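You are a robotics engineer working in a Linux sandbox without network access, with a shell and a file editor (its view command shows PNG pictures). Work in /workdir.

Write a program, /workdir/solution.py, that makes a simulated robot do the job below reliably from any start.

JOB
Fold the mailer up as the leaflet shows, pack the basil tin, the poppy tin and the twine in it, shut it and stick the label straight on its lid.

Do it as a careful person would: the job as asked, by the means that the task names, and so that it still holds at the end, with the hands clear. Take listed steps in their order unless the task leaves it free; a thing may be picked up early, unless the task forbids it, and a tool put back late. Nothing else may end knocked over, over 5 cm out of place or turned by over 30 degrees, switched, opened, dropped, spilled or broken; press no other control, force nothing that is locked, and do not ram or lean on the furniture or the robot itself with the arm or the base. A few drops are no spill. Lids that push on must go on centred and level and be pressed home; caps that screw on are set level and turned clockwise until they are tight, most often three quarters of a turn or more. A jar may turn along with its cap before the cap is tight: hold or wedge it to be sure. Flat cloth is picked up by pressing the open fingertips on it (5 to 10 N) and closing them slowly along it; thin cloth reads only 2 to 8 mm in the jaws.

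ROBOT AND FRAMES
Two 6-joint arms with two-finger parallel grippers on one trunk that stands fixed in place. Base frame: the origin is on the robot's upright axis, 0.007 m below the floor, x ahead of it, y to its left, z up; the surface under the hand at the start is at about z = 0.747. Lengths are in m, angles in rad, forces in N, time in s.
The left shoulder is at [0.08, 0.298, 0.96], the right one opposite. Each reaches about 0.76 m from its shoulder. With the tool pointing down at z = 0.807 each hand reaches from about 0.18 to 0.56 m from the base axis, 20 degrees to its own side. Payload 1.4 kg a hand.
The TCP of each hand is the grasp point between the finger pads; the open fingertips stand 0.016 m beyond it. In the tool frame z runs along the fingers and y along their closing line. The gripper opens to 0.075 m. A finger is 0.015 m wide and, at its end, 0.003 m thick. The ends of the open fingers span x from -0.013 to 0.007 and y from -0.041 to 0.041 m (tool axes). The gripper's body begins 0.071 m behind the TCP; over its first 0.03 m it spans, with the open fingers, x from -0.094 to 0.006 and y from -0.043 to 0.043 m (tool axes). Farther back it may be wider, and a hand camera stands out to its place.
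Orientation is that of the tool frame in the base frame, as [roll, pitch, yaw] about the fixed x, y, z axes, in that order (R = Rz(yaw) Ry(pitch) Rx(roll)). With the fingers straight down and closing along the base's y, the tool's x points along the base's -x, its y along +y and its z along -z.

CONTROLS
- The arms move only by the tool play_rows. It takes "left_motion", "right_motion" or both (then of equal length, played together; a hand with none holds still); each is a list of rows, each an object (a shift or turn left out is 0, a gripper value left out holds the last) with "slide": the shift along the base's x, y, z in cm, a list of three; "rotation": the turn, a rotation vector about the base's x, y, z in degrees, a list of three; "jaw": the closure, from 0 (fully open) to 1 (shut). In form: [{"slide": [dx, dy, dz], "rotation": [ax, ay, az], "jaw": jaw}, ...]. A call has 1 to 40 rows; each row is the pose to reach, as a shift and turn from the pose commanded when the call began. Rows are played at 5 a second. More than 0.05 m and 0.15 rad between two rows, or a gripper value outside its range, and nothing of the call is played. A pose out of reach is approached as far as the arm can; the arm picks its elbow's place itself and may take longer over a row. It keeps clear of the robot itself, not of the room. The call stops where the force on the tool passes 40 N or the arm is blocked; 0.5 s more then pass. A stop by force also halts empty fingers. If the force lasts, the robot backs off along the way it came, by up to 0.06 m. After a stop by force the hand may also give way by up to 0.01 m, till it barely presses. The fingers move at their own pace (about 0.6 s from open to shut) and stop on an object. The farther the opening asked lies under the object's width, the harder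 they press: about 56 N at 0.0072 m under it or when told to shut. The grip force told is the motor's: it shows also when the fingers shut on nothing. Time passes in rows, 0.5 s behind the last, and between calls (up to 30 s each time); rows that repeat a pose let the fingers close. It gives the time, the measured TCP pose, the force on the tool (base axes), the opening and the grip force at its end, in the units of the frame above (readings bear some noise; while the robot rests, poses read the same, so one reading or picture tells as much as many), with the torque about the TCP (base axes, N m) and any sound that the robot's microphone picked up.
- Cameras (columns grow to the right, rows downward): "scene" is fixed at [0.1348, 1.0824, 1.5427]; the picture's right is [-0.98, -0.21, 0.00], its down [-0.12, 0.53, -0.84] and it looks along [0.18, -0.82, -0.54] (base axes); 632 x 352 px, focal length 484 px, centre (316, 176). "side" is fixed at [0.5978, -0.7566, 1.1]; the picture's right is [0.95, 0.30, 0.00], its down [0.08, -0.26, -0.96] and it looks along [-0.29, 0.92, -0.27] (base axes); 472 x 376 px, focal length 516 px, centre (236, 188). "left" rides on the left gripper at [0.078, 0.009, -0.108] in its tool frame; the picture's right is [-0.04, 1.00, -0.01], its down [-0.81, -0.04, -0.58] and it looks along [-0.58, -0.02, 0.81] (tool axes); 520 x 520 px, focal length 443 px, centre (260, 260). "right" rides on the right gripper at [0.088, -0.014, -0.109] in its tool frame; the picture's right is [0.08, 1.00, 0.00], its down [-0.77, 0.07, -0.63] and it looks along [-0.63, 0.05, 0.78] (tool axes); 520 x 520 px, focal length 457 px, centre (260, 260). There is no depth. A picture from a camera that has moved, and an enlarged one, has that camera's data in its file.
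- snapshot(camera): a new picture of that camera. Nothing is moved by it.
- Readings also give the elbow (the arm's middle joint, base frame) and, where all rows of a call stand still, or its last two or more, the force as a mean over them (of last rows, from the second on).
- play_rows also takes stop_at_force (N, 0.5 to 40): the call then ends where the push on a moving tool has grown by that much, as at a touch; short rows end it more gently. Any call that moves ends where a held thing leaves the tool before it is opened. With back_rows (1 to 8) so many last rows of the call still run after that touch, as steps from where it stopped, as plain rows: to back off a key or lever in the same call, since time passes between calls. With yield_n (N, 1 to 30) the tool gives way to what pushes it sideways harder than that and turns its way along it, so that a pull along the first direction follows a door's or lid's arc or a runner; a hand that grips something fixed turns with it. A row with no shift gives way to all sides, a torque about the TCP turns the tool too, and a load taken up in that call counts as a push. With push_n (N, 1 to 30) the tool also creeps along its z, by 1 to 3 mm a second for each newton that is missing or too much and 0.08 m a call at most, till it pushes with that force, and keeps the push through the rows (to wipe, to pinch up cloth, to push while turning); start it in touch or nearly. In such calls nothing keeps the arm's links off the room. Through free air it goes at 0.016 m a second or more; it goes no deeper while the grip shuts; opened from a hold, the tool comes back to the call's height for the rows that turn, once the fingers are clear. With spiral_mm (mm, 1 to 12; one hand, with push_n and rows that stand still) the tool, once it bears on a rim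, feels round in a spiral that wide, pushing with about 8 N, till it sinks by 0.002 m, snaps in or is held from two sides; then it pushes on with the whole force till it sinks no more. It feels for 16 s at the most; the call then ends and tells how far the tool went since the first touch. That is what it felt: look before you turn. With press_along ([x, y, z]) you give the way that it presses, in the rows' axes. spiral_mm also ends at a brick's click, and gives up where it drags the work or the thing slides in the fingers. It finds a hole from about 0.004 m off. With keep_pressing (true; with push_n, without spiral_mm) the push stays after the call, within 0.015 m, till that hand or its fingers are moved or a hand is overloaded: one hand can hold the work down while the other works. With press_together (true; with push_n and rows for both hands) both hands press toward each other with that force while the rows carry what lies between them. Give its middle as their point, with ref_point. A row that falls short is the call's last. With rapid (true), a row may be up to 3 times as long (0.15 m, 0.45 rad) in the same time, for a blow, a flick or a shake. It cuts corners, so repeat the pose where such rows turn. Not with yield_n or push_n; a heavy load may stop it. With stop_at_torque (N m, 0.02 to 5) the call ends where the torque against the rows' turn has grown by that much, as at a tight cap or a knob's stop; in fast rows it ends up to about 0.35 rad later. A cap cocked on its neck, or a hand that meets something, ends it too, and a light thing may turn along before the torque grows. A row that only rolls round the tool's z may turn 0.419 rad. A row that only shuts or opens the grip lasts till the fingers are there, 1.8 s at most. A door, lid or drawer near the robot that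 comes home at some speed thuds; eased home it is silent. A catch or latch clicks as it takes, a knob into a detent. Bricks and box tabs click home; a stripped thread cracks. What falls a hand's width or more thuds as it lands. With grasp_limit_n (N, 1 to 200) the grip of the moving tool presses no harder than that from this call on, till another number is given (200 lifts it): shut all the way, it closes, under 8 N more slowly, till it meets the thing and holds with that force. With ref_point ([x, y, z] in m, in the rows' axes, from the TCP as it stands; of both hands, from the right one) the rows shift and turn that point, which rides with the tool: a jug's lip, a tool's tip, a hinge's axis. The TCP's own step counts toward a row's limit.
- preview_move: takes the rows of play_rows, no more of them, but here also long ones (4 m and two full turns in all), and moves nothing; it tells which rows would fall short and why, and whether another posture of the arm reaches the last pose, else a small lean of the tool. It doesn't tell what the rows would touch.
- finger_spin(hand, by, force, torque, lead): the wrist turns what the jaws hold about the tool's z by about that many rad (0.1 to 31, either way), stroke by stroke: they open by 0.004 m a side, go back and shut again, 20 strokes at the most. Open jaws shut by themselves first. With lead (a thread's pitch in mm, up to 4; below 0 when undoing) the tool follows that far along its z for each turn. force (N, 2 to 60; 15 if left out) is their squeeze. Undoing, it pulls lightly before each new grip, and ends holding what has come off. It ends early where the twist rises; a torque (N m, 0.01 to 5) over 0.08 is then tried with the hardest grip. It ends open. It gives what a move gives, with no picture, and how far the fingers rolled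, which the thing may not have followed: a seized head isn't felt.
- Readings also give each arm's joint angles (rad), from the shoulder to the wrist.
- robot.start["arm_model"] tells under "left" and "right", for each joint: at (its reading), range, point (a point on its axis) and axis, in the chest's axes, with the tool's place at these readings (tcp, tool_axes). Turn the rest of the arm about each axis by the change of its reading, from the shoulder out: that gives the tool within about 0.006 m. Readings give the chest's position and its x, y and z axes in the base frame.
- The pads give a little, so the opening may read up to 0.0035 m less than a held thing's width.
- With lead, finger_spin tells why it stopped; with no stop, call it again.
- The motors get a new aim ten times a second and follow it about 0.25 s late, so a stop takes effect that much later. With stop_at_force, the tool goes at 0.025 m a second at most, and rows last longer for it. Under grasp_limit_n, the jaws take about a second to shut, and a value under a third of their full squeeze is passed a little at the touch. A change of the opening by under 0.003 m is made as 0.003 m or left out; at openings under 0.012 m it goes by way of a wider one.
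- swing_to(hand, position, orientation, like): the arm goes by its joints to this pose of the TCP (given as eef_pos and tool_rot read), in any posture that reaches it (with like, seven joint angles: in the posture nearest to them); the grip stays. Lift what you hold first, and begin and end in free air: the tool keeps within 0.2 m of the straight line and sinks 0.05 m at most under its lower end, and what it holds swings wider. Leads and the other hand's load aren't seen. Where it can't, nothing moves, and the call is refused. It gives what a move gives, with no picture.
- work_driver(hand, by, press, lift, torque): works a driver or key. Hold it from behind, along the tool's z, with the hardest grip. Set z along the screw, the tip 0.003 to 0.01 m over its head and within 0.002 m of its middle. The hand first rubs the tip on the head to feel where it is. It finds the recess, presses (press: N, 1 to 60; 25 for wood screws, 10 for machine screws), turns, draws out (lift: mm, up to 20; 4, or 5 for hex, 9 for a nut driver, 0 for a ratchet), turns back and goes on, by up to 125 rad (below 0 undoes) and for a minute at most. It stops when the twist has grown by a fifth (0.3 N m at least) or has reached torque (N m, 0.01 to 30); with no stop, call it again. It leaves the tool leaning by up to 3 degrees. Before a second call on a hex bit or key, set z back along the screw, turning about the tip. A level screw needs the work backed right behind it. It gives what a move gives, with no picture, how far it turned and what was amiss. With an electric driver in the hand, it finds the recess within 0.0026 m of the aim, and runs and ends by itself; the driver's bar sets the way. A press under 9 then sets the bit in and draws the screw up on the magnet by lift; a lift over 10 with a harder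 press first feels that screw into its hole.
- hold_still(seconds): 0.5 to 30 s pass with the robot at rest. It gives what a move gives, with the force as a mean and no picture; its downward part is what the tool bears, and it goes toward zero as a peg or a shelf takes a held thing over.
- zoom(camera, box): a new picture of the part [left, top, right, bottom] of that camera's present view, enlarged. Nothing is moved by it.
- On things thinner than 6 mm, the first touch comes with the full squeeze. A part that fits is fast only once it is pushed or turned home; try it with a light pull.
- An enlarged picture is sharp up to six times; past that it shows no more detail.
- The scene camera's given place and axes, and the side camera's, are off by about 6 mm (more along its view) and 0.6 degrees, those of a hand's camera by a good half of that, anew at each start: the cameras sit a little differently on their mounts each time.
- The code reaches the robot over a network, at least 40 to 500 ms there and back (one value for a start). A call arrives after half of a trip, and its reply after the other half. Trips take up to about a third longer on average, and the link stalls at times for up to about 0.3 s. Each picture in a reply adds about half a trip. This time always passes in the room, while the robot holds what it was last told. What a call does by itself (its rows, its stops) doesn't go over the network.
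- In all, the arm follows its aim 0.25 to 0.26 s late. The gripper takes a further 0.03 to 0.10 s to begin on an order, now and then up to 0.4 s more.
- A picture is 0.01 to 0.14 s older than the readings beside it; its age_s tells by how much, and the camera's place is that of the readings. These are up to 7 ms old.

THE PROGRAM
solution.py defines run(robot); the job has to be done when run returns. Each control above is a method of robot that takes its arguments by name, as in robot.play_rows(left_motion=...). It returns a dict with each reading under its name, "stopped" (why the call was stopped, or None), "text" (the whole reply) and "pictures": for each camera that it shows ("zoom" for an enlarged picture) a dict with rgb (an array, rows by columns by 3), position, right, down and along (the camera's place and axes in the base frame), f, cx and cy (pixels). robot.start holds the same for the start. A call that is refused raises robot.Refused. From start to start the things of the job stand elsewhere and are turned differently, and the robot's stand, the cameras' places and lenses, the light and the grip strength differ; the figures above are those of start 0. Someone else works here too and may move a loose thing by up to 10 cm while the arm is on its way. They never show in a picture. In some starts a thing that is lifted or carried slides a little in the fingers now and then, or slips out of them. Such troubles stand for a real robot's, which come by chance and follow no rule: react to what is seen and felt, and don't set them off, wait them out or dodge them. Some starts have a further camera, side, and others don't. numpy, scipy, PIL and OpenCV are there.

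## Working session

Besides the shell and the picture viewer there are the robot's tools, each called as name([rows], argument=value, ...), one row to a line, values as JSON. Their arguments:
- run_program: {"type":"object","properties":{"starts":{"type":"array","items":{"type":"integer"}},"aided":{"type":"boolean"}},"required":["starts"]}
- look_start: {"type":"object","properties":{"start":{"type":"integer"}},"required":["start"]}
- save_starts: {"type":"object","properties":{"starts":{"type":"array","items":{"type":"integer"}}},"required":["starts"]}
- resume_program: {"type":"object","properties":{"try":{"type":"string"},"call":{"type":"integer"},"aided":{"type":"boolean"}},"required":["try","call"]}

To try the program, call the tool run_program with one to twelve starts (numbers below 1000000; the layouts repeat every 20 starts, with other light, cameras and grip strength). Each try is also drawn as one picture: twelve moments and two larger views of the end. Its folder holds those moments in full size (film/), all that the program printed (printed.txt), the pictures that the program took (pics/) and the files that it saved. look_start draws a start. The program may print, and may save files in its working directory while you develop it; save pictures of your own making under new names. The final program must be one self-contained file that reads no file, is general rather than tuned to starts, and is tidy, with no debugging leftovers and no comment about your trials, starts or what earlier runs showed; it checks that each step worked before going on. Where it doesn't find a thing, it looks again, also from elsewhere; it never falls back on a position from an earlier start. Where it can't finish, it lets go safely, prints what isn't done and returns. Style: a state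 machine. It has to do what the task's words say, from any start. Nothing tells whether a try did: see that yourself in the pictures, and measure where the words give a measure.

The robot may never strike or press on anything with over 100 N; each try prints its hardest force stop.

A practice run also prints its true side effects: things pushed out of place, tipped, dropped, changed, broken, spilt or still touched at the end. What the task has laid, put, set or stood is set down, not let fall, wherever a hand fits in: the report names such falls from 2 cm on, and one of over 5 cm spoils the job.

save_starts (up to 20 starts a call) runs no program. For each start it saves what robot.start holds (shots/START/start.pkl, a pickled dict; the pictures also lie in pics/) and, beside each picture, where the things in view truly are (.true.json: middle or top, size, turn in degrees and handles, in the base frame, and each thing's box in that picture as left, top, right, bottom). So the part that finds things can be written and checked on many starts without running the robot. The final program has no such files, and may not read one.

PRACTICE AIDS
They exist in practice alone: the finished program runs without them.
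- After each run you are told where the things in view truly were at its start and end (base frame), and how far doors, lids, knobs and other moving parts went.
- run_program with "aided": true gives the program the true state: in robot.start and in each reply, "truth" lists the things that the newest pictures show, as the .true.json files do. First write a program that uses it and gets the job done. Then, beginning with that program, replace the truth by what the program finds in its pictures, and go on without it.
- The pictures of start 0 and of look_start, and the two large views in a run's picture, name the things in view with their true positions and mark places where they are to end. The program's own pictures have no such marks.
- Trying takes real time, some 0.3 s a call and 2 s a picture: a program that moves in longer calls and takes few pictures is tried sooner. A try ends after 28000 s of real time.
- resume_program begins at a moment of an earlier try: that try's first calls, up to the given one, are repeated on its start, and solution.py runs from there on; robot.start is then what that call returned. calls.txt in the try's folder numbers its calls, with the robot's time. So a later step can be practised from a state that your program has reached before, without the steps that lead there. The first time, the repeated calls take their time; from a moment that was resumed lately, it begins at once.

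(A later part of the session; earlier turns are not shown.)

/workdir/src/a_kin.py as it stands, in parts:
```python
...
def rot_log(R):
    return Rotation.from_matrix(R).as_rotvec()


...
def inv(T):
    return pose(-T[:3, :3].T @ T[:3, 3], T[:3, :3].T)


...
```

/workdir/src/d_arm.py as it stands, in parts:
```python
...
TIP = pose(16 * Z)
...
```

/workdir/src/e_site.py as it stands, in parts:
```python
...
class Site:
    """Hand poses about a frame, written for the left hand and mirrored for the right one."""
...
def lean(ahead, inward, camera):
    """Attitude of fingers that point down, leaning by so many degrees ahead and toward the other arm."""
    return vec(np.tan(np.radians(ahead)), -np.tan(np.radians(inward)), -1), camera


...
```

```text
truly, parts that move: mailer left inner wall turns from 90 (shut) to 0 (open) degrees: 0 at the start, 0 to 110.2 on the way, 93.2 at the end; mailer right outer wall turns from 90 (shut) to 0 (open) degrees: -0 at the start, -0.2 to 8.1 on the way, 0 at the end; mailer right front ear turns from 90 (shut) to 0 (open) degrees: -0 at the start, -75.8 to 141.3 on the way, 43.8 at the end; mailer left wall top turns from 90 (shut) to 0 (open) degrees: 0 at the start, -0.1 to 98.7 on the way, 86 at the end; mailer front wall turns from 90 (shut) to 0 (open) degrees: -0 at the start, -0 to 160.3 on the way, 89 at the end; mailer right wall top turns from 90 (shut) to 0 (open) degrees: 0 at the start, -0.3 to 109.6 on the way, 45.4 at the end; mailer left outer wall turns from 90 (shut) to 0 (open) degrees: -0 at the start, -0.1 to 90.5 on the way, 89.5 at the end; mailer right back ear turns from 90 (shut) to 0 (open) degrees: 0 at the start, -3.4 to 153.6 on the way, 81.2 at the end
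Trouble in making room beside the blank: a move was stopped: stopped in row 5 (left hand): the held thing left the tool; the commanded pose is now the measured one
Not done: closing the right side; packing the basil tin; packing the poppy tin; packing the twine; folding the lid's right wing in; folding the lid's left wing and its flap in; shutting the lid; pressing the lid home; sticking the label on; pressing the label down
label at [ 119.2 -246.6   73.3] 12.5
FIND CLEAR2 SQUARE LIFT2 FRONT2 BACK RIGHT_EARS LEFT_EARS LEFT_SIDE RIGHT_SIDE9

start 221: the program ran to its end; ended at 1761 s after 800 calls; force stops 0; side effects: none; picture: runs/092_start221/film.png
truly, at the start (base frame, m): mailer middle [0.393, 0.017, 0.745], turned -107.0 degrees; basil tin middle [0.491, 0.324, 0.753], turned 137.0 degrees; mailer inside top [0.397, 0.015, 0.746], turned -107.0 degrees; poppy tin middle [0.601, 0.297, 0.753], turned -107.0 degrees; twine middle [0.254, 0.337, 0.753], turned 67.0 degrees; label middle [0.474, -0.239, 0.818], turned -109.0 degrees; mailer right front ear middle [0.28, -0.078, 0.745], turned to -0.0 degrees (shut 90.0, open 0.0); mailer right outer wall middle [0.354, -0.109, 0.745], turned to -0.0 degrees (shut 90.0, open 0.0); mailer right wall top middle [0.345, -0.138, 0.745], turned to 0.0 degrees (shut 90.0, open 0.0); mailer front wall middle [0.315, 0.041, 0.745], turned to -0.0 degrees (shut 90.0, open 0.0); mailer right inner wall middle [0.336, -0.167, 0.745], turned to 0.0 degrees (shut 90.0, open 0.0); mailer right back ear middle [0.433, -0.125, 0.745], turned to 0.0 degrees (shut 90.0, open 0.0); mailer back wall middle [0.471, -0.007, 0.745], turned to -0.0 degrees (shut 90.0, open 0.0); mailer left front ear middle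 [0.353, 0.158, 0.745], turned to -0.0 degrees (shut 90.0, open 0.0); mailer right lid wing middle [0.515, -0.138, 0.745], turned to 0.0 degrees (shut 90.0, open 0.0); mailer left outer wall middle [0.432, 0.142, 0.745], turned to -0.0 degrees (shut 90.0, open 0.0)
truly, at the end (base frame, m): mailer middle [0.367, 0.004, 0.745], turned -89.0 degrees; basil tin middle [0.377, -0.042, 0.756], turned 122.0 degrees; mailer inside top [0.371, 0.004, 0.746], turned -89.0 degrees; poppy tin middle [0.378, 0.05, 0.756], turned -106.0 degrees; twine middle [0.353, 0.004, 0.756], turned 143.0 degrees; label middle [0.369, -0.018, 0.799], turned -89.0 degrees; label feeder middle [0.512, -0.252, 0.781], turned -109.0 degrees; mailer right wall top middle [0.37, -0.096, 0.8], turned to 81.4 degrees (shut 90.0, open 0.0); mailer left wall top middle [0.365, 0.104, 0.8], turned to 92.5 degrees (shut 90.0, open 0.0); mailer right front ear middle [0.339, -0.097, 0.771], turned to 89.5 degrees (shut 90.0, open 0.0); mailer left front ear middle [0.334, 0.103, 0.771], turned to 89.5 degrees (shut 90.0, open 0.0); mailer right outer wall middle [0.37, -0.1, 0.772], turned to 89.6 degrees (shut 90.0, open 0.0); mailer left outer wall middle [0.365, 0.107, 0.772], turned to 89.5 degrees (shut 90.0, open 0.0); mailer right inner wall middle [0.37, -0.092, 0.774], turned to 97.8 degrees (shut 90.0, open 0.0); mailer left inner wall middle [0.365, 0.1, 0.772], turned to 86.7 degrees (shut 90.0, open 0.0); mailer right lid wing middle [0.37, -0.088, 0.777], turned to 88.9 degrees (shut 90.0, open 0.0)
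truly, parts that move: mailer right front ear turns from 90 (shut) to 0 (open) degrees: -0 at the start, -75.1 to 140.3 on the way, 89.5 at the end; mailer right outer wall turns from 90 (shut) to 0 (open) degrees: -0 at the start, -0 to 90.4 on the way, 89.6 at the end; mailer right wall top turns from 90 (shut) to 0 (open) degrees: 0 at the start, -0.3 to 99.2 on the way, 81.4 at the end; mailer front wall turns from 90 (shut) to 0 (open) degrees: -0 at the start, -0 to 160.1 on the way, 89.4 at the end; mailer right inner wall turns from 90 (shut) to 0 (open) degrees: 0 at the start, 0 to 109.4 on the way, 97.8 at the end; mailer right back ear turns from 90 (shut) to 0 (open) degrees: 0 at the start, -3.8 to 153.8 on the way, 89.5 at the end; mailer back wall turns from 90 (shut) to 0 (open) degrees: -0 at the start, -0 to 91.4 on the way, 91 at the end; mailer left front ear turns from 90 (shut) to 0 (open) degrees: -0 at the start, -75.1 to 149.1 on the way, 89.5 at the end
The label lies 2 mm and 0 degrees from its place.
label at [  1.1 -21.9  54.4] -0.4
FIND CLEAR2 SQUARE LIFT2 FRONT BACK RIGHT_EARS LEFT_EARS LEFT_SIDE RIGHT_SIDE BASIL POPPY TWINE WING FLAP SHUT HOME LABEL RUB

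start 222: the program ran to its end; ended at 1983 s after 957 calls; force stops 2, the hardest at 44 N; side effects: none; picture: runs/092_start222/film.png
truly, at the start (base frame, m): mailer middle [0.374, -0.075, 0.751], turned -109.0 degrees; basil tin middle [0.609, 0.255, 0.758], turned -157.0 degrees; mailer inside top [0.378, -0.076, 0.752], turned -109.0 degrees; poppy tin middle [0.466, 0.165, 0.758], turned -39.0 degrees; twine middle [0.56, 0.115, 0.759], turned -62.0 degrees; label middle [0.435, -0.329, 0.824], turned -97.0 degrees; mailer left inner wall middle [0.438, 0.106, 0.751], turned to 0.0 degrees (shut 90.0, open 0.0); mailer left wall top middle [0.428, 0.077, 0.751], turned to 0.0 degrees (shut 90.0, open 0.0); mailer left front ear middle [0.339, 0.068, 0.751], turned to -0.0 degrees (shut 90.0, open 0.0); mailer left outer wall middle [0.417, 0.048, 0.751], turned to -0.0 degrees (shut 90.0, open 0.0); mailer left back ear middle [0.49, 0.015, 0.751], turned to 0.0 degrees (shut 90.0, open 0.0); mailer right inner wall middle [0.31, -0.256, 0.751], turned to 0.0 degrees (shut 90.0, open 0.0); label feeder middle [0.475, -0.334, 0.787], turned -97.0 degrees; mailer right wall top middle [0.32, -0.228, 0.751], turned to 0.0 degrees (shut 90.0, open 0.0); mailer front wall middle [0.297, -0.048, 0.751], turned to -0.0 degrees (shut 90.0, open 0.0); mailer right outer wall middle [0.33, -0.199, 0.751], turned to -0.0 degrees (shut 90.0, open 0.0)
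truly, at the end (base frame, m): mailer middle [0.383, -0.04, 0.751], turned -89.0 degrees; basil tin middle [0.392, -0.088, 0.761], turned -155.0 degrees; mailer inside top [0.387, -0.04, 0.752], turned -89.0 degrees; poppy tin middle [0.394, 0.005, 0.761], turned -85.0 degrees; twine middle [0.371, -0.042, 0.762], turned -63.0 degrees; label middle [0.387, -0.061, 0.805], turned -88.0 degrees; mailer left wall top middle [0.382, 0.06, 0.807], turned to 80.6 degrees (shut 90.0, open 0.0); mailer left front ear middle [0.351, 0.06, 0.777], turned to 89.5 degrees (shut 90.0, open 0.0); mailer left outer wall middle [0.382, 0.063, 0.779], turned to 89.6 degrees (shut 90.0, open 0.0); mailer left inner wall middle [0.382, 0.056, 0.78], turned to 98.6 degrees (shut 90.0, open 0.0); mailer left lid wing middle [0.383, 0.047, 0.784], turned to 103.2 degrees (shut 90.0, open 0.0)
truly, parts that move: mailer left inner wall turns from 90 (shut) to 0 (open) degrees: 0 at the start, 0 to 109.6 on the way, 98.6 at the end; mailer left wall top turns from 90 (shut) to 0 (open) degrees: 0 at the start, -0.1 to 97.4 on the way, 80.6 at the end; mailer left front ear turns from 90 (shut) to 0 (open) degrees: -0 at the start, -75.9 to 149.8 on the way, 89.5 at the end; mailer left outer wall turns from 90 (shut) to 0 (open) degrees: -0 at the start, -0.1 to 91.7 on the way, 89.6 at the end; mailer left back ear turns from 90 (shut) to 0 (open) degrees: 0 at the start, -3.5 to 158.4 on the way, 89.5 at the end; mailer right inner wall turns from 90 (shut) to 0 (open) degrees: 0 at the start, -0.1 to 106.3 on the way, 93.4 at the end; mailer right wall top turns from 90 (shut) to 0 (open) degrees: 0 at the start, -0.3 to 99.5 on the way, 85.8 at the end; mailer front wall turns from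 90 (shut) to 0 (open) degrees: -0 at the start, -0 to 160.4 on the way, 89.3 at the end
Trouble in closing the left side: a move was stopped: stopped in row 2 (left hand): the force on the tool passed its limit at 44 N (the readings are from after the stop); the commanded pose is now the measured one
Trouble in closing the left side: a move was stopped: stopped in row 2 (left hand): the force on the tool passed its limit at 44 N (the readings are from after the stop); the commanded pose is now the measured one
The label lies 1 mm and 1 degrees from its place.
label at [  3.9 -20.8  54. ] 1.5
FIND CLEAR3 SQUARE LIFT2 FRONT BACK RIGHT_EARS LEFT_EARS LEFT_SIDE3 RIGHT_SIDE BASIL POPPY TWINE WING FLAP SHUT HOME LABEL RUB

start 223: the program ran to its end; ended at 1418 s after 664 calls; force stops 1, the hardest at 42 N; side effects: none; picture: runs/092_start223/film.png
truly, at the start (base frame, m): mailer middle [0.465, -0.16, 0.736], turned -87.0 degrees; basil tin middle [0.578, 0.253, 0.744], turned -86.0 degrees; mailer inside top [0.469, -0.16, 0.737], turned -87.0 degrees; poppy tin middle [0.679, 0.151, 0.744], turned 71.0 degrees; twine middle [0.607, 0.117, 0.745], turned -59.0 degrees; label middle [0.678, -0.401, 0.809], turned -87.0 degrees; mailer right front ear middle [0.393, -0.288, 0.736], turned to -0.0 degrees (shut 90.0, open 0.0); mailer right inner wall middle [0.477, -0.352, 0.736], turned to 0.0 degrees (shut 90.0, open 0.0); mailer right wall top middle [0.475, -0.322, 0.736], turned to 0.0 degrees (shut 90.0, open 0.0); mailer right outer wall middle [0.473, -0.291, 0.736], turned to -0.0 degrees (shut 90.0, open 0.0); mailer front wall middle [0.384, -0.165, 0.736], turned to -0.0 degrees (shut 90.0, open 0.0); mailer right back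 ear middle [0.553, -0.279, 0.736], turned to 0.0 degrees (shut 90.0, open 0.0)
truly, at the end (base frame, m): mailer middle [0.392, -0.018, 0.736], turned -90.0 degrees; basil tin middle [0.403, -0.063, 0.747], turned -82.0 degrees; mailer inside top [0.396, -0.018, 0.737], turned -90.0 degrees; poppy tin middle [0.77, 0.172, 0.744], turned 71.0 degrees; twine middle [0.488, 0.301, 0.745], turned -59.0 degrees; label middle [0.678, -0.401, 0.809], turned -87.0 degrees; mailer left lid wing middle [0.443, 0.093, 0.844], turned to 15.3 degrees (shut 90.0, open 0.0); mailer left wall top middle [0.392, 0.082, 0.791], turned to 82.3 degrees (shut 90.0, open 0.0); mailer left front ear middle [0.361, 0.082, 0.762], turned to 89.5 degrees (shut 90.0, open 0.0); mailer left outer wall middle [0.392, 0.085, 0.764], turned to 89.5 degrees (shut 90.0, open 0.0); mailer left inner wall middle [0.392, 0.078, 0.765], turned to 96.9 degrees (shut 90.0, open 0.0); mailer left back ear middle [0.423, 0.082, 0.762], turned to 89.5 degrees (shut 90.0, open 0.0)
truly, parts that move: mailer right front ear turns from 90 (shut) to 0 (open) degrees: -0 at the start, -78 to 145.6 on the way, 89.5 at the end; mailer right inner wall turns from 90 (shut) to 0 (open) degrees: 0 at the start, 0 to 109.1 on the way, 98.7 at the end; mailer right wall top turns from 90 (shut) to 0 (open) degrees: 0 at the start, -0.4 to 99.4 on the way, 80.4 at the end; mailer right outer wall turns from 90 (shut) to 0 (open) degrees: -0 at the start, -0.1 to 90.5 on the way, 89.6 at the end; mailer front wall turns from 90 (shut) to 0 (open) degrees: -0 at the start, -0 to 161 on the way, 89.4 at the end; mailer right back ear turns from 90 (shut) to 0 (open) degrees: 0 at the start, -1.9 to 154.5 on the way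, 89.5 at the end; mailer back wall turns from 90 (shut) to 0 (open) degrees: -0 at the start, -0 to 89.2 on the way, 89.2 at the end; mailer right lid wing turns from 90 (shut) to 0 (open) degrees: 0 at the start, 0 to 0.1 on the way, 0.1 at the end
Trouble in making room beside the blank: the poppy tin has moved
Trouble in packing the basil tin: a move was stopped: stopped in row 2 (left hand): the force on the tool passed its limit at 42 N (the readings are from after the stop); the commanded pose is now the measured one
Trouble in packing the poppy tin: the poppy tin can't be moved aside
Trouble in packing the poppy tin: the poppy tin can't be moved aside
Trouble in packing the poppy tin: the poppy tin can't be moved aside
Trouble in packing the poppy tin: the poppy tin can't be moved aside
Trouble in packing the poppy tin: the poppy tin can't be moved aside
Trouble in packing the poppy tin: the poppy tin can't be moved aside
Trouble in packing the poppy tin: the poppy tin can't be moved aside
Not done: packing the poppy tin; packing the twine; folding the lid's right wing in; folding the lid's left wing and its flap in; shutting the lid; pressing the lid home; sticking the label on; pressing the label down
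label at [ 286.  -382.7   73.1] 3.0
FIND CLEAR3 SQUARE LIFT2 FRONT BACK RIGHT_EARS LEFT_EARS LEFT_SIDE RIGHT_SIDE BASIL2 POPPY7
```

```bash
cd /workdir; mkdir -p old/v7; cp src/*.py old/v7/; ./show 092_start214 FRONT DONE | cut -c1-190; echo; ./show 092_start220 LEFT_SIDE DONE | head -60| cut -c1-170
```

```text
FRONT #0 call 222 t 453
 dragged [array([-12., 3., -6.]), array([-13., 1., -5.])]
 fit [232] 1.00 moved -7 -3 2.5 | 
 holder [ 4.1 -1.7 21.7] [2. 4. 1.]
 [250] ["left hand row 3 (row 3: the arm would meet the robot's body; short by 0.004 m and 0.017 rad)"]
 [253] ["left hand row 4 (row 4: the arm would meet the robot's body; short by 0.016 m and 0.052 rad)"]
 [256] ["left hand row 4 (row 4: the arm would meet the robot's body; short by 0.01 m and 0.035 rad)"]
 [259] ["left hand row 4 (row 4: the arm would meet the robot's body; short by 0.01 m and 0.035 rad)"]
 [262] ["left hand row 4 (row 4: the arm would meet the robot's body; short by 0.01 m and 0.035 rad)"]
 [265] ["left hand row 4 (row 4: the arm would meet the robot's body; short by 0.016 m and 0.052 rad)"]
 [268] ["left hand row 4 (row 4: the arm would meet the robot's body; short by 0.016 m and 0.052 rad)"]
 front 50:5.2/-4 75:4.4/4 100:5.0/15 125:7.9/11 140:14.9/-9 151:7.5/-7 158:6.5/-6 160:6.5/-6 161:6.5/-5 70:0.0/0
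 fit [282] 0.99 moved 25 1 7.2 F=43 | 
 fit [287] 0.99 moved -0 0 -0.0 | 
FRONT #1 call 287 t 562
 dragged [array([-11., 3., -5.]), array([-14., 1., -13.])]
 fit [297] 0.99 moved 20 -5 2.8 | 
 dragged [array([ 3., 0., -4.]), array([-0., 2., -4.])]
 fit [307] 0.99 moved 7 -2 1.0 | 
 holder [ 6.4 -4.1 20.2] [ 9. -3. 7.]
 front 50:0.8/0 75:3.6/8 100:6.2/5 125:7.3/-1 140:9.2/3 151:11.3/5 158:15.8/2 160:17.5/0 162:17.5/1 70:0.0/-0
 fit [335] 0.97 moved -4 -2 1.7 Floor=29 F=86 LFE=-38 RFE=-39 | 
BACK #0 call 335 t 656
 right travel spare 2 ends 82 -2
 left travel spare 2 ends 134 -1
 dragged [array([ 1., -2., -3.]), array([ 1., 2., -4.])]
 fit [345] 0.99 moved 18 -3 -0.0 Floor=-0 | 
 dragged [array([ 3., -3., -3.]), array([-1., 0., -4.])]
 fit [355] 0.98 moved 7 -0 0.1 | 
 hold [0.1 0.5 0.5] [ 0.2 -0.9 0.2] force [ 3.2 -0.3 17.6]
 [368] ["left hand row 4 (row 4: the arm would meet the robot's body; short by 0.009 m and 0.0 rad)"]
 [371] ["left hand row 2 (row 2: the arm would meet the robot's body; short by 0.009 m and 0.017 rad)"]
 [374] ["left hand row 2 (row 2: the arm would meet the robot's body; short by 0.011 m and 0.035 rad)"]
 [377] ["left hand row 2 (row 2: the arm would meet the robot's body; short by 0.011 m and 0.035 rad)"]
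 [380] ["left hand row 2 (row 2: the arm would meet the robot's body; short by 0.011 m and 0.035 rad)"]
 [383] ["left hand row 2 (row 2: the arm would meet the robot's body; short by 0.01 m and 0.035 rad)"]
 [386] ["left hand row 2 (row 2: the arm would meet the robot's body; short by 0.01 m and 0.035 rad)"]
 [389] ["left hand row 2 (row 2: the arm would meet the robot's body; short by 0.01 m and 0.035 rad)"]
 [392] ["left hand row 1 (row 1: the arm would meet the robot's body; short by 0.003 m and 0.0 rad)"]
 [395] ["left hand row 2 (row 2: the arm would meet the robot's body; short by 0.011 m and 0.035 rad)"]
 [398] ["left hand row 2 (row 2: the arm would meet the robot's body; short by 0.009 m and 0.035 rad)"]
 [401] ["left hand row 2 (row 2: the arm would meet the robot's body; short by 0.011 m and 0.035 rad)"]
 [404] ["left hand row 2 (row 2: the arm would meet the robot's body; short by 0.01 m and 0.035 rad)"]
 [407] ["left hand row 1 (row 1: the arm would meet the robot's body; short by 0.003 m and 0.017 rad)"]
 back 60:1.7/-4 90:0.9/5 115:1.9/-2 132:1.7/1 142:2.8/-3 143:2.1/-2 75:0.0/0
 fit [417] 0.87 moved -110 -8 32.3 B=47 | 
 fit [422] 0.53 moved 2 1 -0.3 | LFE=-40/-31
 fit [428] 0.51 moved -1 1 -0.0 Fl=7 LFE=0 LO=52 LT=30 LI=74 RFE=-4 | RFE=-4/-40 LFE=0/-31 LO=52/-0 B=44/47
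BACK #1 call 428 t 811
 left travel spare 1 ends 61 -26
 [430] ["left hand row 10 (row 10: the arm would meet the robot's body; short by 0.027 m and 0.0 rad)"]
 [433] ["left hand row 1 (row 1: the arm would meet the robot's body; short by 0.022 m and 0.0 rad)"]
 [436] ["left hand row 1 (row 1: the arm would meet the robot's body; short by 0.023 m and 0.0 rad)"]
 [439] ["left hand row 1 (row 1: the arm would meet the robot's body; short by 0.032 m and 0.017 rad)"]
 [442] ["left hand row 1 (row 1: the arm would meet the robot's body; short by 0.033 m and 0.0 rad)"]
 [445] ["left hand row 1 (row 1: the arm would meet the robot's body; short by 0.036 m and 0.0 rad)"]
 [448] ["left hand row 1 (row 1: the arm would meet the robot's body; short by 0.037 m and 0.0 rad)"]
!! Trouble in raising the back wall: a move fell short
 [451] ["left hand row 1 (row 1: the arm would meet the robot's body; short by 0.003 m and 0.017 rad)"]
 fit [464] 0.49 moved 0 -1 -0.1 | RFE=-4/-40 LFE=0/-31 LO=52/-0
 fit [470] 0.21 moved 51 -6 -16.0 F=61 L=51 Fl=-1 LFE=8 LBE=8 RBE=8 RO=-11 RT=10 RI=17 | RFE=-1/-40 LFE=8/-31-0 RO=-11/0 LO=50/-0 LW=27/20 RW=12/0 F=6
 fit [473] 0.21 moved 52 -7 -16.2 F=60 B=36 L=57 LFE=7 LBE=8 RO=-11 RT=10 RI=17 RW=13 | RFE=-1/-40 LFE=7/-31-0 RO=-11/0 LO=51/-0 RW=13/0 F=60/88
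 fit [476] 0.21 moved 51 -7 -16.1 F=61 B=36 L=56 LFE=8 LBE=8 RO=-11 RT=9 RI=17 RW=14 | RFE=-1/-40 LFE=8/-31-0 RO=-11/0 LO=49/-0 RW=14/0 F=61/88
BACK #2 call 476 t 891
 left travel spare 1 ends 61 -25
 [478] ["left hand row 10 (row 10: the arm would meet the robot's body; short by 0.027 m and 0.0 rad)"]
 [481] ["left hand row 1 (row 1: the arm would meet the robot's body; short by 0.021 m and 0.0 rad)"]
 [484] ["left hand row 1 (row 1: the arm would meet the robot's body; short by 0.023 m and 0.017 rad)"]
 [487] ["left hand row 1 (row 1: the arm would meet the robot's body; short by 0.034 m and 0.017 rad)"]
 [490] ["left hand row 1 (row 1: the arm would meet the robot's body; short by 0.033 m and 0.0 rad)"]
 [493] ["left hand row 1 (row 1: the arm would meet the robot's body; short by 0.033 m and 0.0 rad)"]
 [496] ["left hand row 1 (row 1: the arm would meet the robot's body; short by 0.034 m and 0.017 rad)"]
!! Trouble in raising the back wall: a move fell short
 [499] ["left hand row 1 (row 1: the arm would meet the robot's body; short by 0.003 m and 0.017 rad)"]
 fit [512] 0.45 moved -0 -0 -0.1 | RFE=-4/-40 LFE=0/-31 LO=53/-0 RW=6/0
 fit [518] 0.20 moved 52 -7 -16.3 F=60 L=50 LFE=6 LBE=8 RBE=7 RO=-11 RT=10 RI=18 RW=14 | RFE=-1/-40 LFE=6/-31-0 RO=-11/0 LO=54/-0 RW=14/0 F=60/88
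 fit [521] 0.22 moved 51 -7 -15.9 F=61 L=51 LFE=8 LBE=8 RO=-11 RT=9 RI=18 RW=15 | RFE=-1/-40 LFE=8/-31-0 RO=-11/0 LO=50/-0 RW=15/0 F=61/88
 fit [524] 0.21 moved 52 -6 -16.3 F=61 L=50 LBE=8 RO=-10 RT=10 RI=14 RW=13 | RFE=-2/-40 LFE=6/-31-0 RO=-10/0 LO=49/-0 RW=13/0 F=61/88
BACK #3 call 524 t 984
 left travel spare 1 ends 61 -25
 [526] ["left hand row 9 (row 9: the arm would meet the robot's body; short by 0.003 m and 0.0 rad)"]
 [529] ["left hand row 1 (row 1: the arm would meet the robot's body; short by 0.028 m and 0.017 rad)"]
 [532] ["left hand row 1 (row 1: the arm would meet the robot's body; short by 0.019 m and 0.017 rad)"]
 [535] ["left hand row 1 (row 1: the arm would meet the robot's body; short by 0.034 m and 0.017 rad)"]
 [538] ["left hand row 1 (row 1: the arm would meet the robot's body; short by 0.034 m and 0.017 rad)"]
 [541] ["left hand row 1 (row 1: the arm would meet the robot's body; short by 0.035 m and 0.017 rad)"]
 [544] ["left hand row 1 (row 1: the arm would meet the robot's body; short by 0.033 m and 0.017 rad)"]
!! Trouble in raising the back wall: a move fell short
 [547] ["left hand row 1 (row 1: the arm would meet the robot's body; short by 0.003 m and 0.017 rad)"]
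 fit [560] 0.45 moved 0 0 0.0 | RFE=-4/-40 LFE=0/-31 LO=53/-0 RW=6/0
 fit [566] 0.16 moved 68 -5 -21.7 F=62 L=52 LBE=8 LI=10 RFE=-13 RBE=7 RI=14 | RFE=-13/-40 LFE=4/-31-0 RO=-7/0 LO=47/-0 RW=11/0 F=62/88
 fit [569] 0.21 moved 52 -7 -16.4 F=60 L=51 Fl=-0 LFE=6 LBE=8 RBE=7 RO=-11 RT=10 RI=18 | RFE=-1/-40 LFE=6/-31-0 RO=-11/0 LO=51/-0 RW=10/0 F=60/88
 fit [572] 0.22 moved 51 -8 -16.0 F=61 L=51 LFE=8 LBE=8 RBE=8 RO=-12 RT=10 RI=18 | RFE=-1/-40 LFE=8/-31-0 RO=-12/0 LO=48/-0 RW=8/0 F=61/88
!! Not done: raising the back wall; folding the right ears in; folding the left ears in; closing the left side; closing the right side; packing the ba
 end [581] d [-3 1 0] 0.0 RFE=-40 F=88 B=47

LEFT_SIDE #0 call 404 t 1000
 unsettled [407] [ 1. -1. 6.] [6. 2. 7.]
 fit [414] 0.93 moved -8 5 -0.5 B=85 | 
 left outer 40:1.2/-2 65:0.9/-0 92:0.8/2
 left top 60:2.6/0
 left top 90:2.5/-2
 left inner 35:2.9/-1 70:2.6/-0
 drawn 8.7 25 [ 6. -1. 9.]
 fit [434] 0.87 moved -11 1 -0.6 LO=91 LT=80 LI=99 |
 drawn 8.9 15 [ 3. -1. 2.]
 [448] ["left hand row 7 (row 7: the arm would meet the robot's body; short by 0.015 m and 0.052 rad)", 'heard: click, click']
 [451] ["left hand row 3 (row 3: the arm would meet the robot's body; short by 0.017 m and 0.052 rad)"]
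 [454] ["left hand row 3 (row 3: the arm would meet the robot's body; short by 0.011 m and 0.035 rad)"]
 [457] ["left hand row 3 (row 3: the arm would meet the robot's body; short by 0.008 m and 0.017 rad)"]
 [460] ["left hand row 3 (row 3: the arm would meet the robot's body; short by 0.009 m and 0.035 rad)"]
 [463] ["left hand row 3 (row 3: the arm would meet the robot's body; short by 0.011 m and 0.035 rad)"]
 [466] ["left hand row 3 (row 3: the arm would meet the robot's body; short by 0.008 m and 0.017 rad)"]
 fit [473] 0.87 moved -0 -0 0.1 | 
 fit [485] 0.95 moved 5 7 -0.7 | 
RIGHT_SIDE #0 call 485 t 1192
 unsettled [488] [ 2. -3. -0.] [-1. 1. 5.]
 fit [495] 0.96 moved 4 -1 0.4 | 
 right outer 40:1.2/-9 65:0.2/-4 92:0.2/-2
 right top 60:2.6/-6
 right top 90:2.5/-8
 right inner 35:2.9/-13 70:1.8/-15
 drawn 8.9 1 [6. 2. 7.]
 fit [515] 0.91 moved 1 -4 0.1 | 
 fit [521] 0.93 moved 2 1 -0.3 | RFE=74/46
RIGHT_SIDE #1 call 521 t 1295
 fit [529] 0.91 moved -4 -0 -0.1 | 
 right outer 40:1.2/9 65:2.8/-10 92:1.2/1
 right top 60:2.6/-5
 right top 90:2.5/-10
 right inner 35:2.9/-14 70:1.8/-18
 drawn 7.8 1 [5. 1. 5.]
 fit [549] 0.91 moved -5 5 0.5 RI=50 | 
 fit [555] 0.92 moved 1 4 0.5 | RFE=73/46
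RIGHT_SIDE #2 call 555 t 1382
 fit [563] 0.91 moved 1 -0 0.0 | 
 right travel spare 2 ends 83 -1
 right outer 80:2.6/-19 92:1.6/-9
 right inner 35:2.9/-14 70:1.8/-16
 drawn 8.2 1 [5. 3. 6.]
 fit [579] 0.93 moved 1 0 -0.1 RI=34 | 
 fit [585] 0.94 moved 13 -13 7.9 | RFE=70/46-2
RIGHT_SIDE #3 call 585 t 1458
 fit [595] 0.91 moved 10 -1 0.9 | 
 right outer 40:1.3/-5 65:0.5/1 92:0.7/6
 right top 60:2.6/-9
 right top 90:2.6/-14
 right inner 35:2.9/-16 70:1.8/-18
 drawn 8.2 1 [5. 2. 4.]
 fit [615] 0.92 moved -8 3 0.3 RT=17 RI=43 | 
 fit [621] 0.92 moved 2 7 1.0 | RFE=69/46
RIGHT_SIDE #4 call 621 t 1561
 fit [629] 0.92 moved -3 -0 -0.1 | 
 right travel spare 2 ends 77 -2
 right outer 80:2.6/-19 92:1.6/-12
 right inner 35:2.9/-14 70:1.8/-18
```

```bash
cd /workdir; sed -n 1,150p src/h_pack.py
```

```text
# ---------------------------------------------------- packing and labelling

# Where each thing goes in the mailer; how far the fingers lean there to pass between the front wall and the lid;
# and how far short of its place it is lowered, to be slid between the others.
BERTHS = {"basil tin": (vec(11, -46, 0), 43, 0), "poppy tin": (vec(11, 46, 0), 43, 0), "twine": (vec(-11, 0, 0), 31, 7)}
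LABEL_PLACE = pose((0, -17, 54.8))


class Packing(Folding):
    def grip(self, foot, tilt, heading, lift=0.0):
        """Fingertip pose for a drum that stands on this point."""
        turn = rot(Z, heading)
        return pose(foot + turn @ (tilt / 7, 0, 5 + tilt / 18 + lift), turn @ pointing(*lean(tilt, 0, -X)))

    def best_grip(self, name, foot, tilts):
        """The easiest grip of a thing at this point: its ease, tilt and heading."""
        arm, room, options = self.left, self.gauge(self.left, name), []
        for tilt, heading in product(tilts, range(-135, 136, 15)):
            waypoints = [(self.grip(foot, tilt, heading, lift), OPEN) for lift in (0, 40)]
            ease = min(15, self.ease(arm, waypoints, room))
            if ease > -20:
                points, radii = arm.balls(arm.joints_for(waypoints[0][0]), OPEN)
                ahead = (points[:, 0] + radii - 0.3 * (points[:, 2] - self.table)).max()
                ease = min(ease, max(600, foot[0] + 45) - ahead)
            options.append((ease - abs(heading) / 30, ease, tilt, heading))
        return max(options, key=lambda option: option[0])[1:]

    def foot(self, name):
        return vec(*self.goods[name].top[:2], self.table)

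    def find_again(self, name):
        """Looks at a thing from near by, and further afield if it has gone."""
        for turned in 0, 45, -45:
            if name not in self.goods:
                self.find_goods([name])
            picture = self.view(self.left, self.goods[name].top, 230, turned)
            del self.goods[name]
            self.goods.update(self.goods_in(picture))
            if name in self.goods:
                return
        raise Trouble(f"the {name} is not to be seen")

    def reach_for(self, name, tilt, heading):
        """Brings the open fingers over a thing, and gives its foot as it shows from there."""
        arm, foot = self.left, self.foot(name)
        self.travel(arm, (self.grip(foot, tilt, heading, 40), OPEN))
        seen, across = self.goods_in(self.look(arm)).get(name), rot(Z, heading) @ Y
        if seen and np.hypot(*(seen.top - foot)[:2]) < 22:
            return foot + across * (across @ (seen.top - foot))
        self.find_again(name)
        if np.linalg.norm(self.foot(name) - foot) > 10:
            raise Trouble(f"the {name} has moved")
        self.travel(arm, (self.grip(self.foot(name), tilt, heading, 40), OPEN))
        return self.foot(name)

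    def pick_up(self, name, tilt, heading):
        arm, foot, radius = self.left, self.reach_for(name, tilt, heading), self.goods[name].radius
        self.move({arm: [self.grip(foot, tilt, heading, 18)]})
        self.settle(arm, tolerance=2)
        self.move({arm: [self.grip(foot, tilt, heading)]}, 40)
        if arm.short()[2] > -9:
            self.settle(arm, tolerance=2, tries=2)
        if np.linalg.norm(arm.short()) < 8:
            self.move({arm: [0.0] * 4}, grasp_limit_n=20)
        self.trace(f'{name} tilt {tilt} heading {heading} gap {arm.gap:.1f} of {2 * radius:.1f} short {arm.short().round()}')
        self.glance('gripped')
        if not -9 < arm.gap - 2 * radius < 5:
            self.move({arm: [OPEN, OPEN, self.grip(foot, tilt, heading, 40)]})
            raise Trouble(f"the fingers missed the {name}")
        del self.goods[name]
        around = [foot + rot(Z, degrees) @ (radius - 10, 0, 10) for degrees in range(0, 360, 60)]
        arm.carrying, arm.taken_at = [(*point, 10) for point in apply(inv(arm.goal), around)], arm.goal
        self.move({arm: [self.grip(foot, tilt, heading, 35)]})

    def set_down(self, name, foot, tilt, heading, height, short=0):
        arm, entry = self.left, foot - short * rot(Z, heading) @ X
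        self.travel(arm, (self.grip(entry, tilt, heading, height), 0.0), 120)
        self.settle(arm, tolerance=2)
        width, arm.carrying = arm.gap, []
        if width < 25:
            raise Trouble(f"the {name} slipped out of the fingers")
        self.move({arm: [self.grip(entry, tilt, heading, 8)]}, 50)
        self.settle(arm, tolerance=2, tries=1)
        self.move({arm: [self.grip(foot, tilt, heading, 5), self.grip(foot, tilt, heading), -1.5 * Z]}, 30)
        self.trace(f'{name} down, short {arm.short().round()}')
        self.glance('down')
        self.goods[name] = Good(foot + 20 * Z, width / 2 + 1)
        self.move({arm: [0 * Z] + [width + 7] * 3}, grasp_limit_n=200)
        self.move({arm: [self.grip(foot, tilt, heading, height)]})

    def park(self, name, zones):
        """Moves a thing to a free place outside the zones, where it is easy to take again."""
        self.find_again(name)
        ease, tilt, heading = self.best_grip(name, self.foot(name), (20, 35, 45, 5, -18))
        others = [good for other, good in self.goods.items() if other != name]
        places = [vec(x, y, self.table) for x, y in product(range(350, 561, 35), range(250, 581, 30))]
        places.sort(key=lambda place: place[1] + 0.3 * abs(place[0] - 470))
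        for spare, place in product((35, 25), places):
            if zone_distance(zones, place) < spare or any(good.distance(place[None]) < 1.8 * spare for good in others):
                continue
            there, later = (self.best_grip(name, place, [t]) for t in (tilt, BERTHS[name][1]))
            if min(ease, there[0], later[0]) > 0:
                self.pick_up(name, tilt, heading)
                return self.set_down(name, place, *there[1:], 35)
        raise Trouble(f"the {name} can't be moved aside")

    def packed(self, name, in_berth=False):
        """Whether a thing lies in the mailer, or even in its berth, where it leaves room for the flap and the rest."""
        if name not in self.goods:
            return False
        x, y, _ = apply(inv(self.mailer), self.goods[name].top)
        return abs(x) < 45 and abs(y) < 88 and not (in_berth and (x < -23 or abs(y - BERTHS[name][0][1]) > 15))

    def shove(self, name):
        """Slides a thing that lies in the mailer to its berth, with the fingertips on its top."""
        arm, site, berth = self.left, self.site(self.left), BERTHS[name][0]
        x, y, _ = apply(inv(self.mailer), self.goods[name].top)

        def over(x, y, z):
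            return site((x, y, z), lean(np.interp(x, (-30, -11, 11, 30), (16, 30, 42, 52)), 0, -X))

        pull, = site.force(*2.5 * unit(berth - (x, y, 0)))
        self.travel(arm, over(x, y, 75))
        self.move({arm: [over(x, y, 32)]})
        self.settle(arm, tolerance=2)
        self.move({arm: [over(x, y, 24), -4 * Z, over(*berth[:2], 24) + (pull - 4 * Z,), 0 * Z,
                         over(*berth[:2], 75)]}, 30)
        self.goods[name].top = apply(self.mailer, berth + 20 * Z)

    def pack(self, name):
        (berth, tilt, short), yaw = BERTHS[name], yaw_of(self.mailer)
        self.travel(self.right, self.rest(self.right))
        self.find_again(name)
        if not self.packed(name):
            ease, _, heading = self.best_grip(name, self.foot(name), [tilt])
            if ease < 2:
                return self.park(name, [apply(self.mailer, LEFT_ROOM)])
            self.pick_up(name, tilt, heading)
            beside, *across = (self.grip(apply(self.mailer, (berth[0] - 18, y, 0)), tilt, yaw, lift)
                               for y, lift in ((190, 42), (165, 74), (berth[1], 74)))
            self.travel(self.left, (beside, 0.0), 120)
            self.move({self.left: across}, 100)
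            self.set_down(name, apply(self.mailer, berth + CARD / 2 * Z), tilt, yaw, 70, short)
        elif not self.packed(name, in_berth=True):
            self.shove(name)
        self.goods.update(self.goods_in(self.view(self.left, self.goods[name].top, 230)))

    def take_label(self):
        """Peels the label off the feeder by its near end. Gives the fingertips' pose in the label's frame."""
        arm, target = self.right, self.mailer @ LABEL_PLACE
```

```bash
cd /workdir; grep -ho "would meet[^;]*" runs/*/trace.txt | sort | uniq -c; for f in runs/0[789]*/trace.txt; do awk -v f=$f '/^[A-Z_]+ #/{s=$1} /would meet/{match($0,/(left|right) hand/); k=s" "substr($0,RSTART,RLENGTH); c[k]++} END{for(k in c) print f,k,c[k]}' $f; done | sed 's/runs.//;s/.trace.txt//'; cat src/a_kin.py | sed -n '/class Chain/,$p'; ls runs/092_start214/film
```

```text
     22 would meet the other arm
  14847 would meet the robot's body
072_start11 LEFT_SIDE left hand 1
072_start19 FRONT right hand 2
072_start2 FRONT right hand 2
073_start2 BACK left hand 3
074_start1 LEFT_SIDE left hand 8
074_start19 LEFT_SIDE left hand 2
074_start6 LEFT_SIDE left hand 9
074_start9 LEFT_SIDE left hand 13
075_start100 FRONT right hand 266
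075_start102 FRONT right hand 11
075_start117 FRONT right hand 4
076_start109 FIND left hand 4
076_start113 FIND right hand 14326
081_start122 RIGHT_SIDE right hand 7
081_start122 FIND left hand 3
081_start126 LEFT_SIDE left hand 28
081_start126 RIGHT_SIDE right hand 3
081_start128 LEFT_SIDE left hand 7
081_start130 LEFT_SIDE left hand 2
081_start133 FIND right hand 8
081_start134 LEFT_SIDE left hand 14
081_start137 LEFT_SIDE left hand 1
081_start137 RIGHT_SIDE right hand 7
085_start206 LEFT_SIDE left hand 5
085_start211 LEFT_SIDE left hand 7
085_start211 RIGHT_SIDE right hand 2
092_start213 FIND right hand 7
092_start213 LEFT_SIDE left hand 2
092_start214 FRONT left hand 7
092_start214 BACK left hand 38
092_start217 RIGHT_SIDE right hand 14
092_start219 RIGHT_SIDE right hand 3
092_start220 LEFT_SIDE left hand 7
092_start221 LEFT_SIDE left hand 9
092_start222 LEFT_SIDE left hand 22
class Chain:
    """Kinematics of one arm. Joints: yaw, shoulder, elbow, wrist pitch, wrist swing, roll."""

    OFFSET, UPPER, FORE, CRANK, WRIST = 20.0, 264.0, 252.24, 0.2402, 74.0
    TCP = vec(44.0, 0.0, 166.3)
    MASSES = vec(0, 1.47, 0.98, 0.47, 0.4, 0.7)
    USED = [0, 1, 3, 4, 5, 6]
    ZERO = vec(0, 0, 0, 0, np.pi / 2, 0)

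    def __init__(self, model, chest):
        mirror = np.sign(model["axis"][0][2])
        self.signs = vec(mirror, 1, 1, 1, mirror, mirror)
        self.base = 1000 * (vec(*model["point"][0][:2], model["point"][1][2]) + chest)
        ends = np.array([self.joints(end) for end in np.array(model["range"]).T])
        self.low, self.high = ends.min(0), ends.max(0)
        self.low[2] = self.CRANK + 0.15

    def joints(self, reading):
        return (np.asarray(reading)[self.USED] - self.ZERO) * self.signs

    def frames(self, q):
        """Tool pose, and a point on each joint's axis with that axis."""
        heading = rotvec(q[0] * Z)
        out, across = heading[:, 0], heading[:, 1]

        def link(length, angle):
            return length * (np.sin(angle) * out + np.cos(angle) * Z)

        shoulder = self.base + self.OFFSET * out
        elbow = shoulder + link(self.UPPER, q[1])
        wrist = elbow + link(self.FORE, q[1] + q[2] - self.CRANK)
        centre = wrist + link(self.WRIST, q[1:4].sum())
        pitched = heading @ rotvec(q[1:4].sum() * Y)
        R = pitched @ rotvec(q[4] * X) @ rotvec(q[5] * Z)
        points = np.array([self.base, shoulder, elbow, wrist, centre, centre])
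        axes = np.array([Z, across, across, across, pitched[:, 0], R[:, 2]])
        return pose(centre + R @ self.TCP, R), points, axes

    def forward(self, q):
        return self.frames(q)[0]

    def jacobian(self, q):
        T, points, axes = self.frames(q)
        return np.vstack([np.cross(axes, T[:3, 3] - points).T, axes.T])

    def load(self, q):
        """Rough torque (N m) that the arm's own weight puts on each joint."""
        T, points, axes = self.frames(q)
        centres = np.vstack([points[0], (points[1:4] + points[2:5]) / 2, points[4], points[4] + 80 * T[:3, 2]])
        levers = np.einsum("jk,jkc->jc", np.triu(np.tile(self.MASSES, (6, 1))), centres - points[:, None])
        return np.sum(np.cross(levers, -0.00981 * Z) * axes, 1)

    def inverse(self, T):
        """Elbow-up joint angles of a tool pose; too far out, the elbow comes out straight, beyond its stop."""
        centre = T[:3, 3] - T[:3, :3] @ self.TCP - self.base
        yaw = np.arctan2(centre[1], centre[0])
        R = rotvec(-yaw * Z) @ T[:3, :3]
        pitch = np.arctan2(R[0, 2], R[2, 2]) % (2 * np.pi)
        swing, roll = -np.arcsin(np.clip(R[1, 2], -1, 1)), np.arctan2(R[1, 0], R[1, 1])
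        out = np.hypot(*centre[:2]) - self.OFFSET - self.WRIST * np.sin(pitch)
        up = centre[2] - self.WRIST * np.cos(pitch)
        cosine = np.clip((out ** 2 + up ** 2 - self.UPPER ** 2 - self.FORE ** 2) / (2 * self.UPPER * self.FORE), -1, 1)
        bend = np.arccos(cosine)
        shoulder = np.arctan2(out, up) - np.arctan2(self.FORE * np.sin(bend), self.UPPER + self.FORE * cosine)
        elbow = bend + self.CRANK
        return vec(yaw, shoulder, elbow, pitch - shoulder - elbow, swing, roll)

    def margin(self, q):
        """How far (rad) the nearest joint stays from its stop."""
        return min((q - self.low).min(), (self.high - q).min())


00_0s.png
01_27s.png
02_80s.png
03_121s.png
04_178s.png
05_255s.png
06_404s.png
07_557s.png
08_691s.png
09_808s.png
10_1010s.png
11_1121s.png
```

View /workdir/runs/092_start214/film.png

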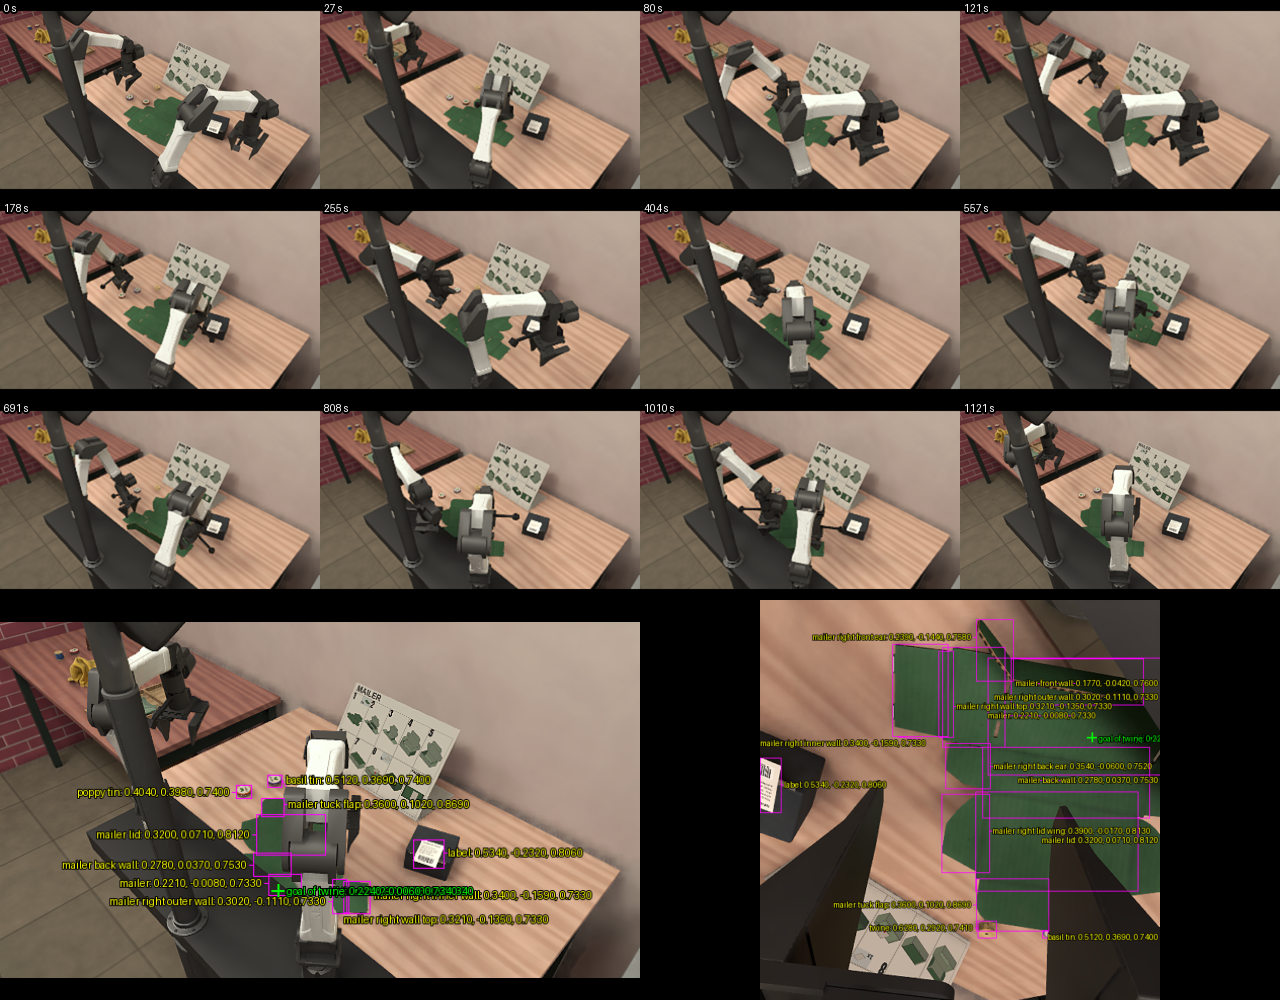

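```bash
cd /workdir; cat > exp/body.py <<'EOF'


def steps(job):
    out=[]
    for arm in job.arms:
        for k,att in enumerate([lean(0,62,-X),lean(34,0,-X),lean(18,0,-X),lean(10,38,-X),lean(0,25,-X),lean(32,8,Y),lean(45,8,Y)]):
            for y,z in product((20,170),(680,740,790,850,910)):
                if arm is job.right and y>100: continue
                rows=[]
                for x in 480,140:
                    T=Site(np.eye(4),arm)((x,y,z),att)[0]@inv(TIP)
                    rows.append({"slide":((T[:3,3]-arm.aim[:3,3])/10).tolist(),"rotation":np.degrees(rot_log(T[:3,:3]@arm.aim[:3,:3].T)).tolist()})
                t=job.robot.r.preview_move(**{arm.side+'_motion':rows})['text']
                out.append((arm.side,k,y,z,T,t))
    pickle.dump(out,open('body.pkl','wb'))
EOF
E=body ./mk "pass"
```

```text
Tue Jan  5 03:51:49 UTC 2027
```

run_program(starts=[214])

```text
start 214: the program ran to its end; ended at 23 s after 106 calls; force stops 0; side effects: none; picture: runs/093_start214/film.png
truly, at the start (base frame, m): mailer middle [0.384, 0.048, 0.733], turned -81.0 degrees; basil tin middle [0.427, 0.345, 0.74], turned -116.0 degrees; mailer inside top [0.388, 0.049, 0.734], turned -81.0 degrees; poppy tin middle [0.471, 0.236, 0.74], turned 139.0 degrees; twine middle [0.628, 0.292, 0.741], turned 84.0 degrees; label middle [0.534, -0.232, 0.806], turned -71.0 degrees; mailer left inner wall middle [0.354, 0.238, 0.733], turned to 0.0 degrees (shut 90.0, open 0.0); mailer left wall top middle [0.358, 0.208, 0.733], turned to 0.0 degrees (shut 90.0, open 0.0); mailer left outer wall middle [0.363, 0.177, 0.733], turned to -0.0 degrees (shut 90.0, open 0.0); mailer left front ear middle [0.285, 0.158, 0.733], turned to -0.0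 degrees (shut 90.0, open 0.0); mailer left back ear middle [0.444, 0.183, 0.733], turned to 0.0 degrees (shut 90.0, open 0.0); mailer front wall middle [0.303, 0.035, 0.733], turned to 0.0 degrees (shut 90.0, open 0.0); mailer left lid wing middle [0.526, 0.184, 0.733], turned to 0.0 degrees (shut 90.0, open 0.0); mailer back wall middle [0.464, 0.061, 0.733], turned to -0.0 degrees (shut 90.0, open 0.0); mailer lid middle [0.543, 0.073, 0.733], turned to -0.0 degrees (shut 90.0, open 0.0); label feeder middle [0.572, -0.219, 0.769], turned -71.0 degrees
truly, at the end (base frame, m): mailer middle [0.384, 0.048, 0.733], turned -81.0 degrees; basil tin middle [0.427, 0.345, 0.74], turned -116.0 degrees; mailer inside top [0.388, 0.049, 0.734], turned -81.0 degrees; poppy tin middle [0.471, 0.236, 0.74], turned 139.0 degrees; twine middle [0.628, 0.292, 0.741], turned 84.0 degrees; label middle [0.534, -0.232, 0.806], turned -71.0 degrees; mailer left inner wall middle [0.354, 0.238, 0.733], turned to 0.0 degrees (shut 90.0, open 0.0); mailer left wall top middle [0.358, 0.208, 0.733], turned to 0.0 degrees (shut 90.0, open 0.0); mailer left outer wall middle [0.363, 0.177, 0.733], turned to -0.0 degrees (shut 90.0, open 0.0); mailer left front ear middle [0.285, 0.158, 0.733], turned to -0.0 degrees (shut 90.0, open 0.0); mailer left back ear middle [0.444, 0.183, 0.733], turned to 0.0 degrees (shut 90.0, open 0.0); mailer front wall middle [0.303, 0.035, 0.733], turned to 0.0 degrees (shut 90.0, open 0.0); mailer left lid wing middle [0.526, 0.184, 0.733], turned to 0.0 degrees (shut 90.0, open 0.0); mailer back wall middle [0.464, 0.061, 0.733], turned to -0.0 degrees (shut 90.0, open 0.0); mailer lid middle [0.543, 0.073, 0.733], turned to -0.0 degrees (shut 90.0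, open 0.0); label feeder middle [0.572, -0.219, 0.769], turned -71.0 degrees
truly, parts that move: mailer left inner wall turns from 90 (shut) to 0 (open) degrees: 0 at the start, 0 to 0 on the way, 0 at the end; mailer left wall top turns from 90 (shut) to 0 (open) degrees: 0 at the start, 0 to 0 on the way, 0 at the end; mailer left outer wall turns from 90 (shut) to 0 (open) degrees: -0 at the start, -0 to -0 on the way, -0 at the end; mailer left front ear turns from 90 (shut) to 0 (open) degrees: -0 at the start, -0 to -0 on the way, -0 at the end; mailer left back ear turns from 90 (shut) to 0 (open) degrees: 0 at the start, 0 to 0 on the way, 0 at the end; mailer front wall turns from 90 (shut) to 0 (open) degrees: 0 at the start, 0 to 0 on the way, 0 at the end; mailer left lid wing turns from 90 (shut) to 0 (open) degrees: 0 at the start, 0 to 0 on the way, 0 at the end; mailer back wall turns from 90 (shut) to 0 (open) degrees: -0 at the start, -0 to -0 on the way, -0 at the end
```

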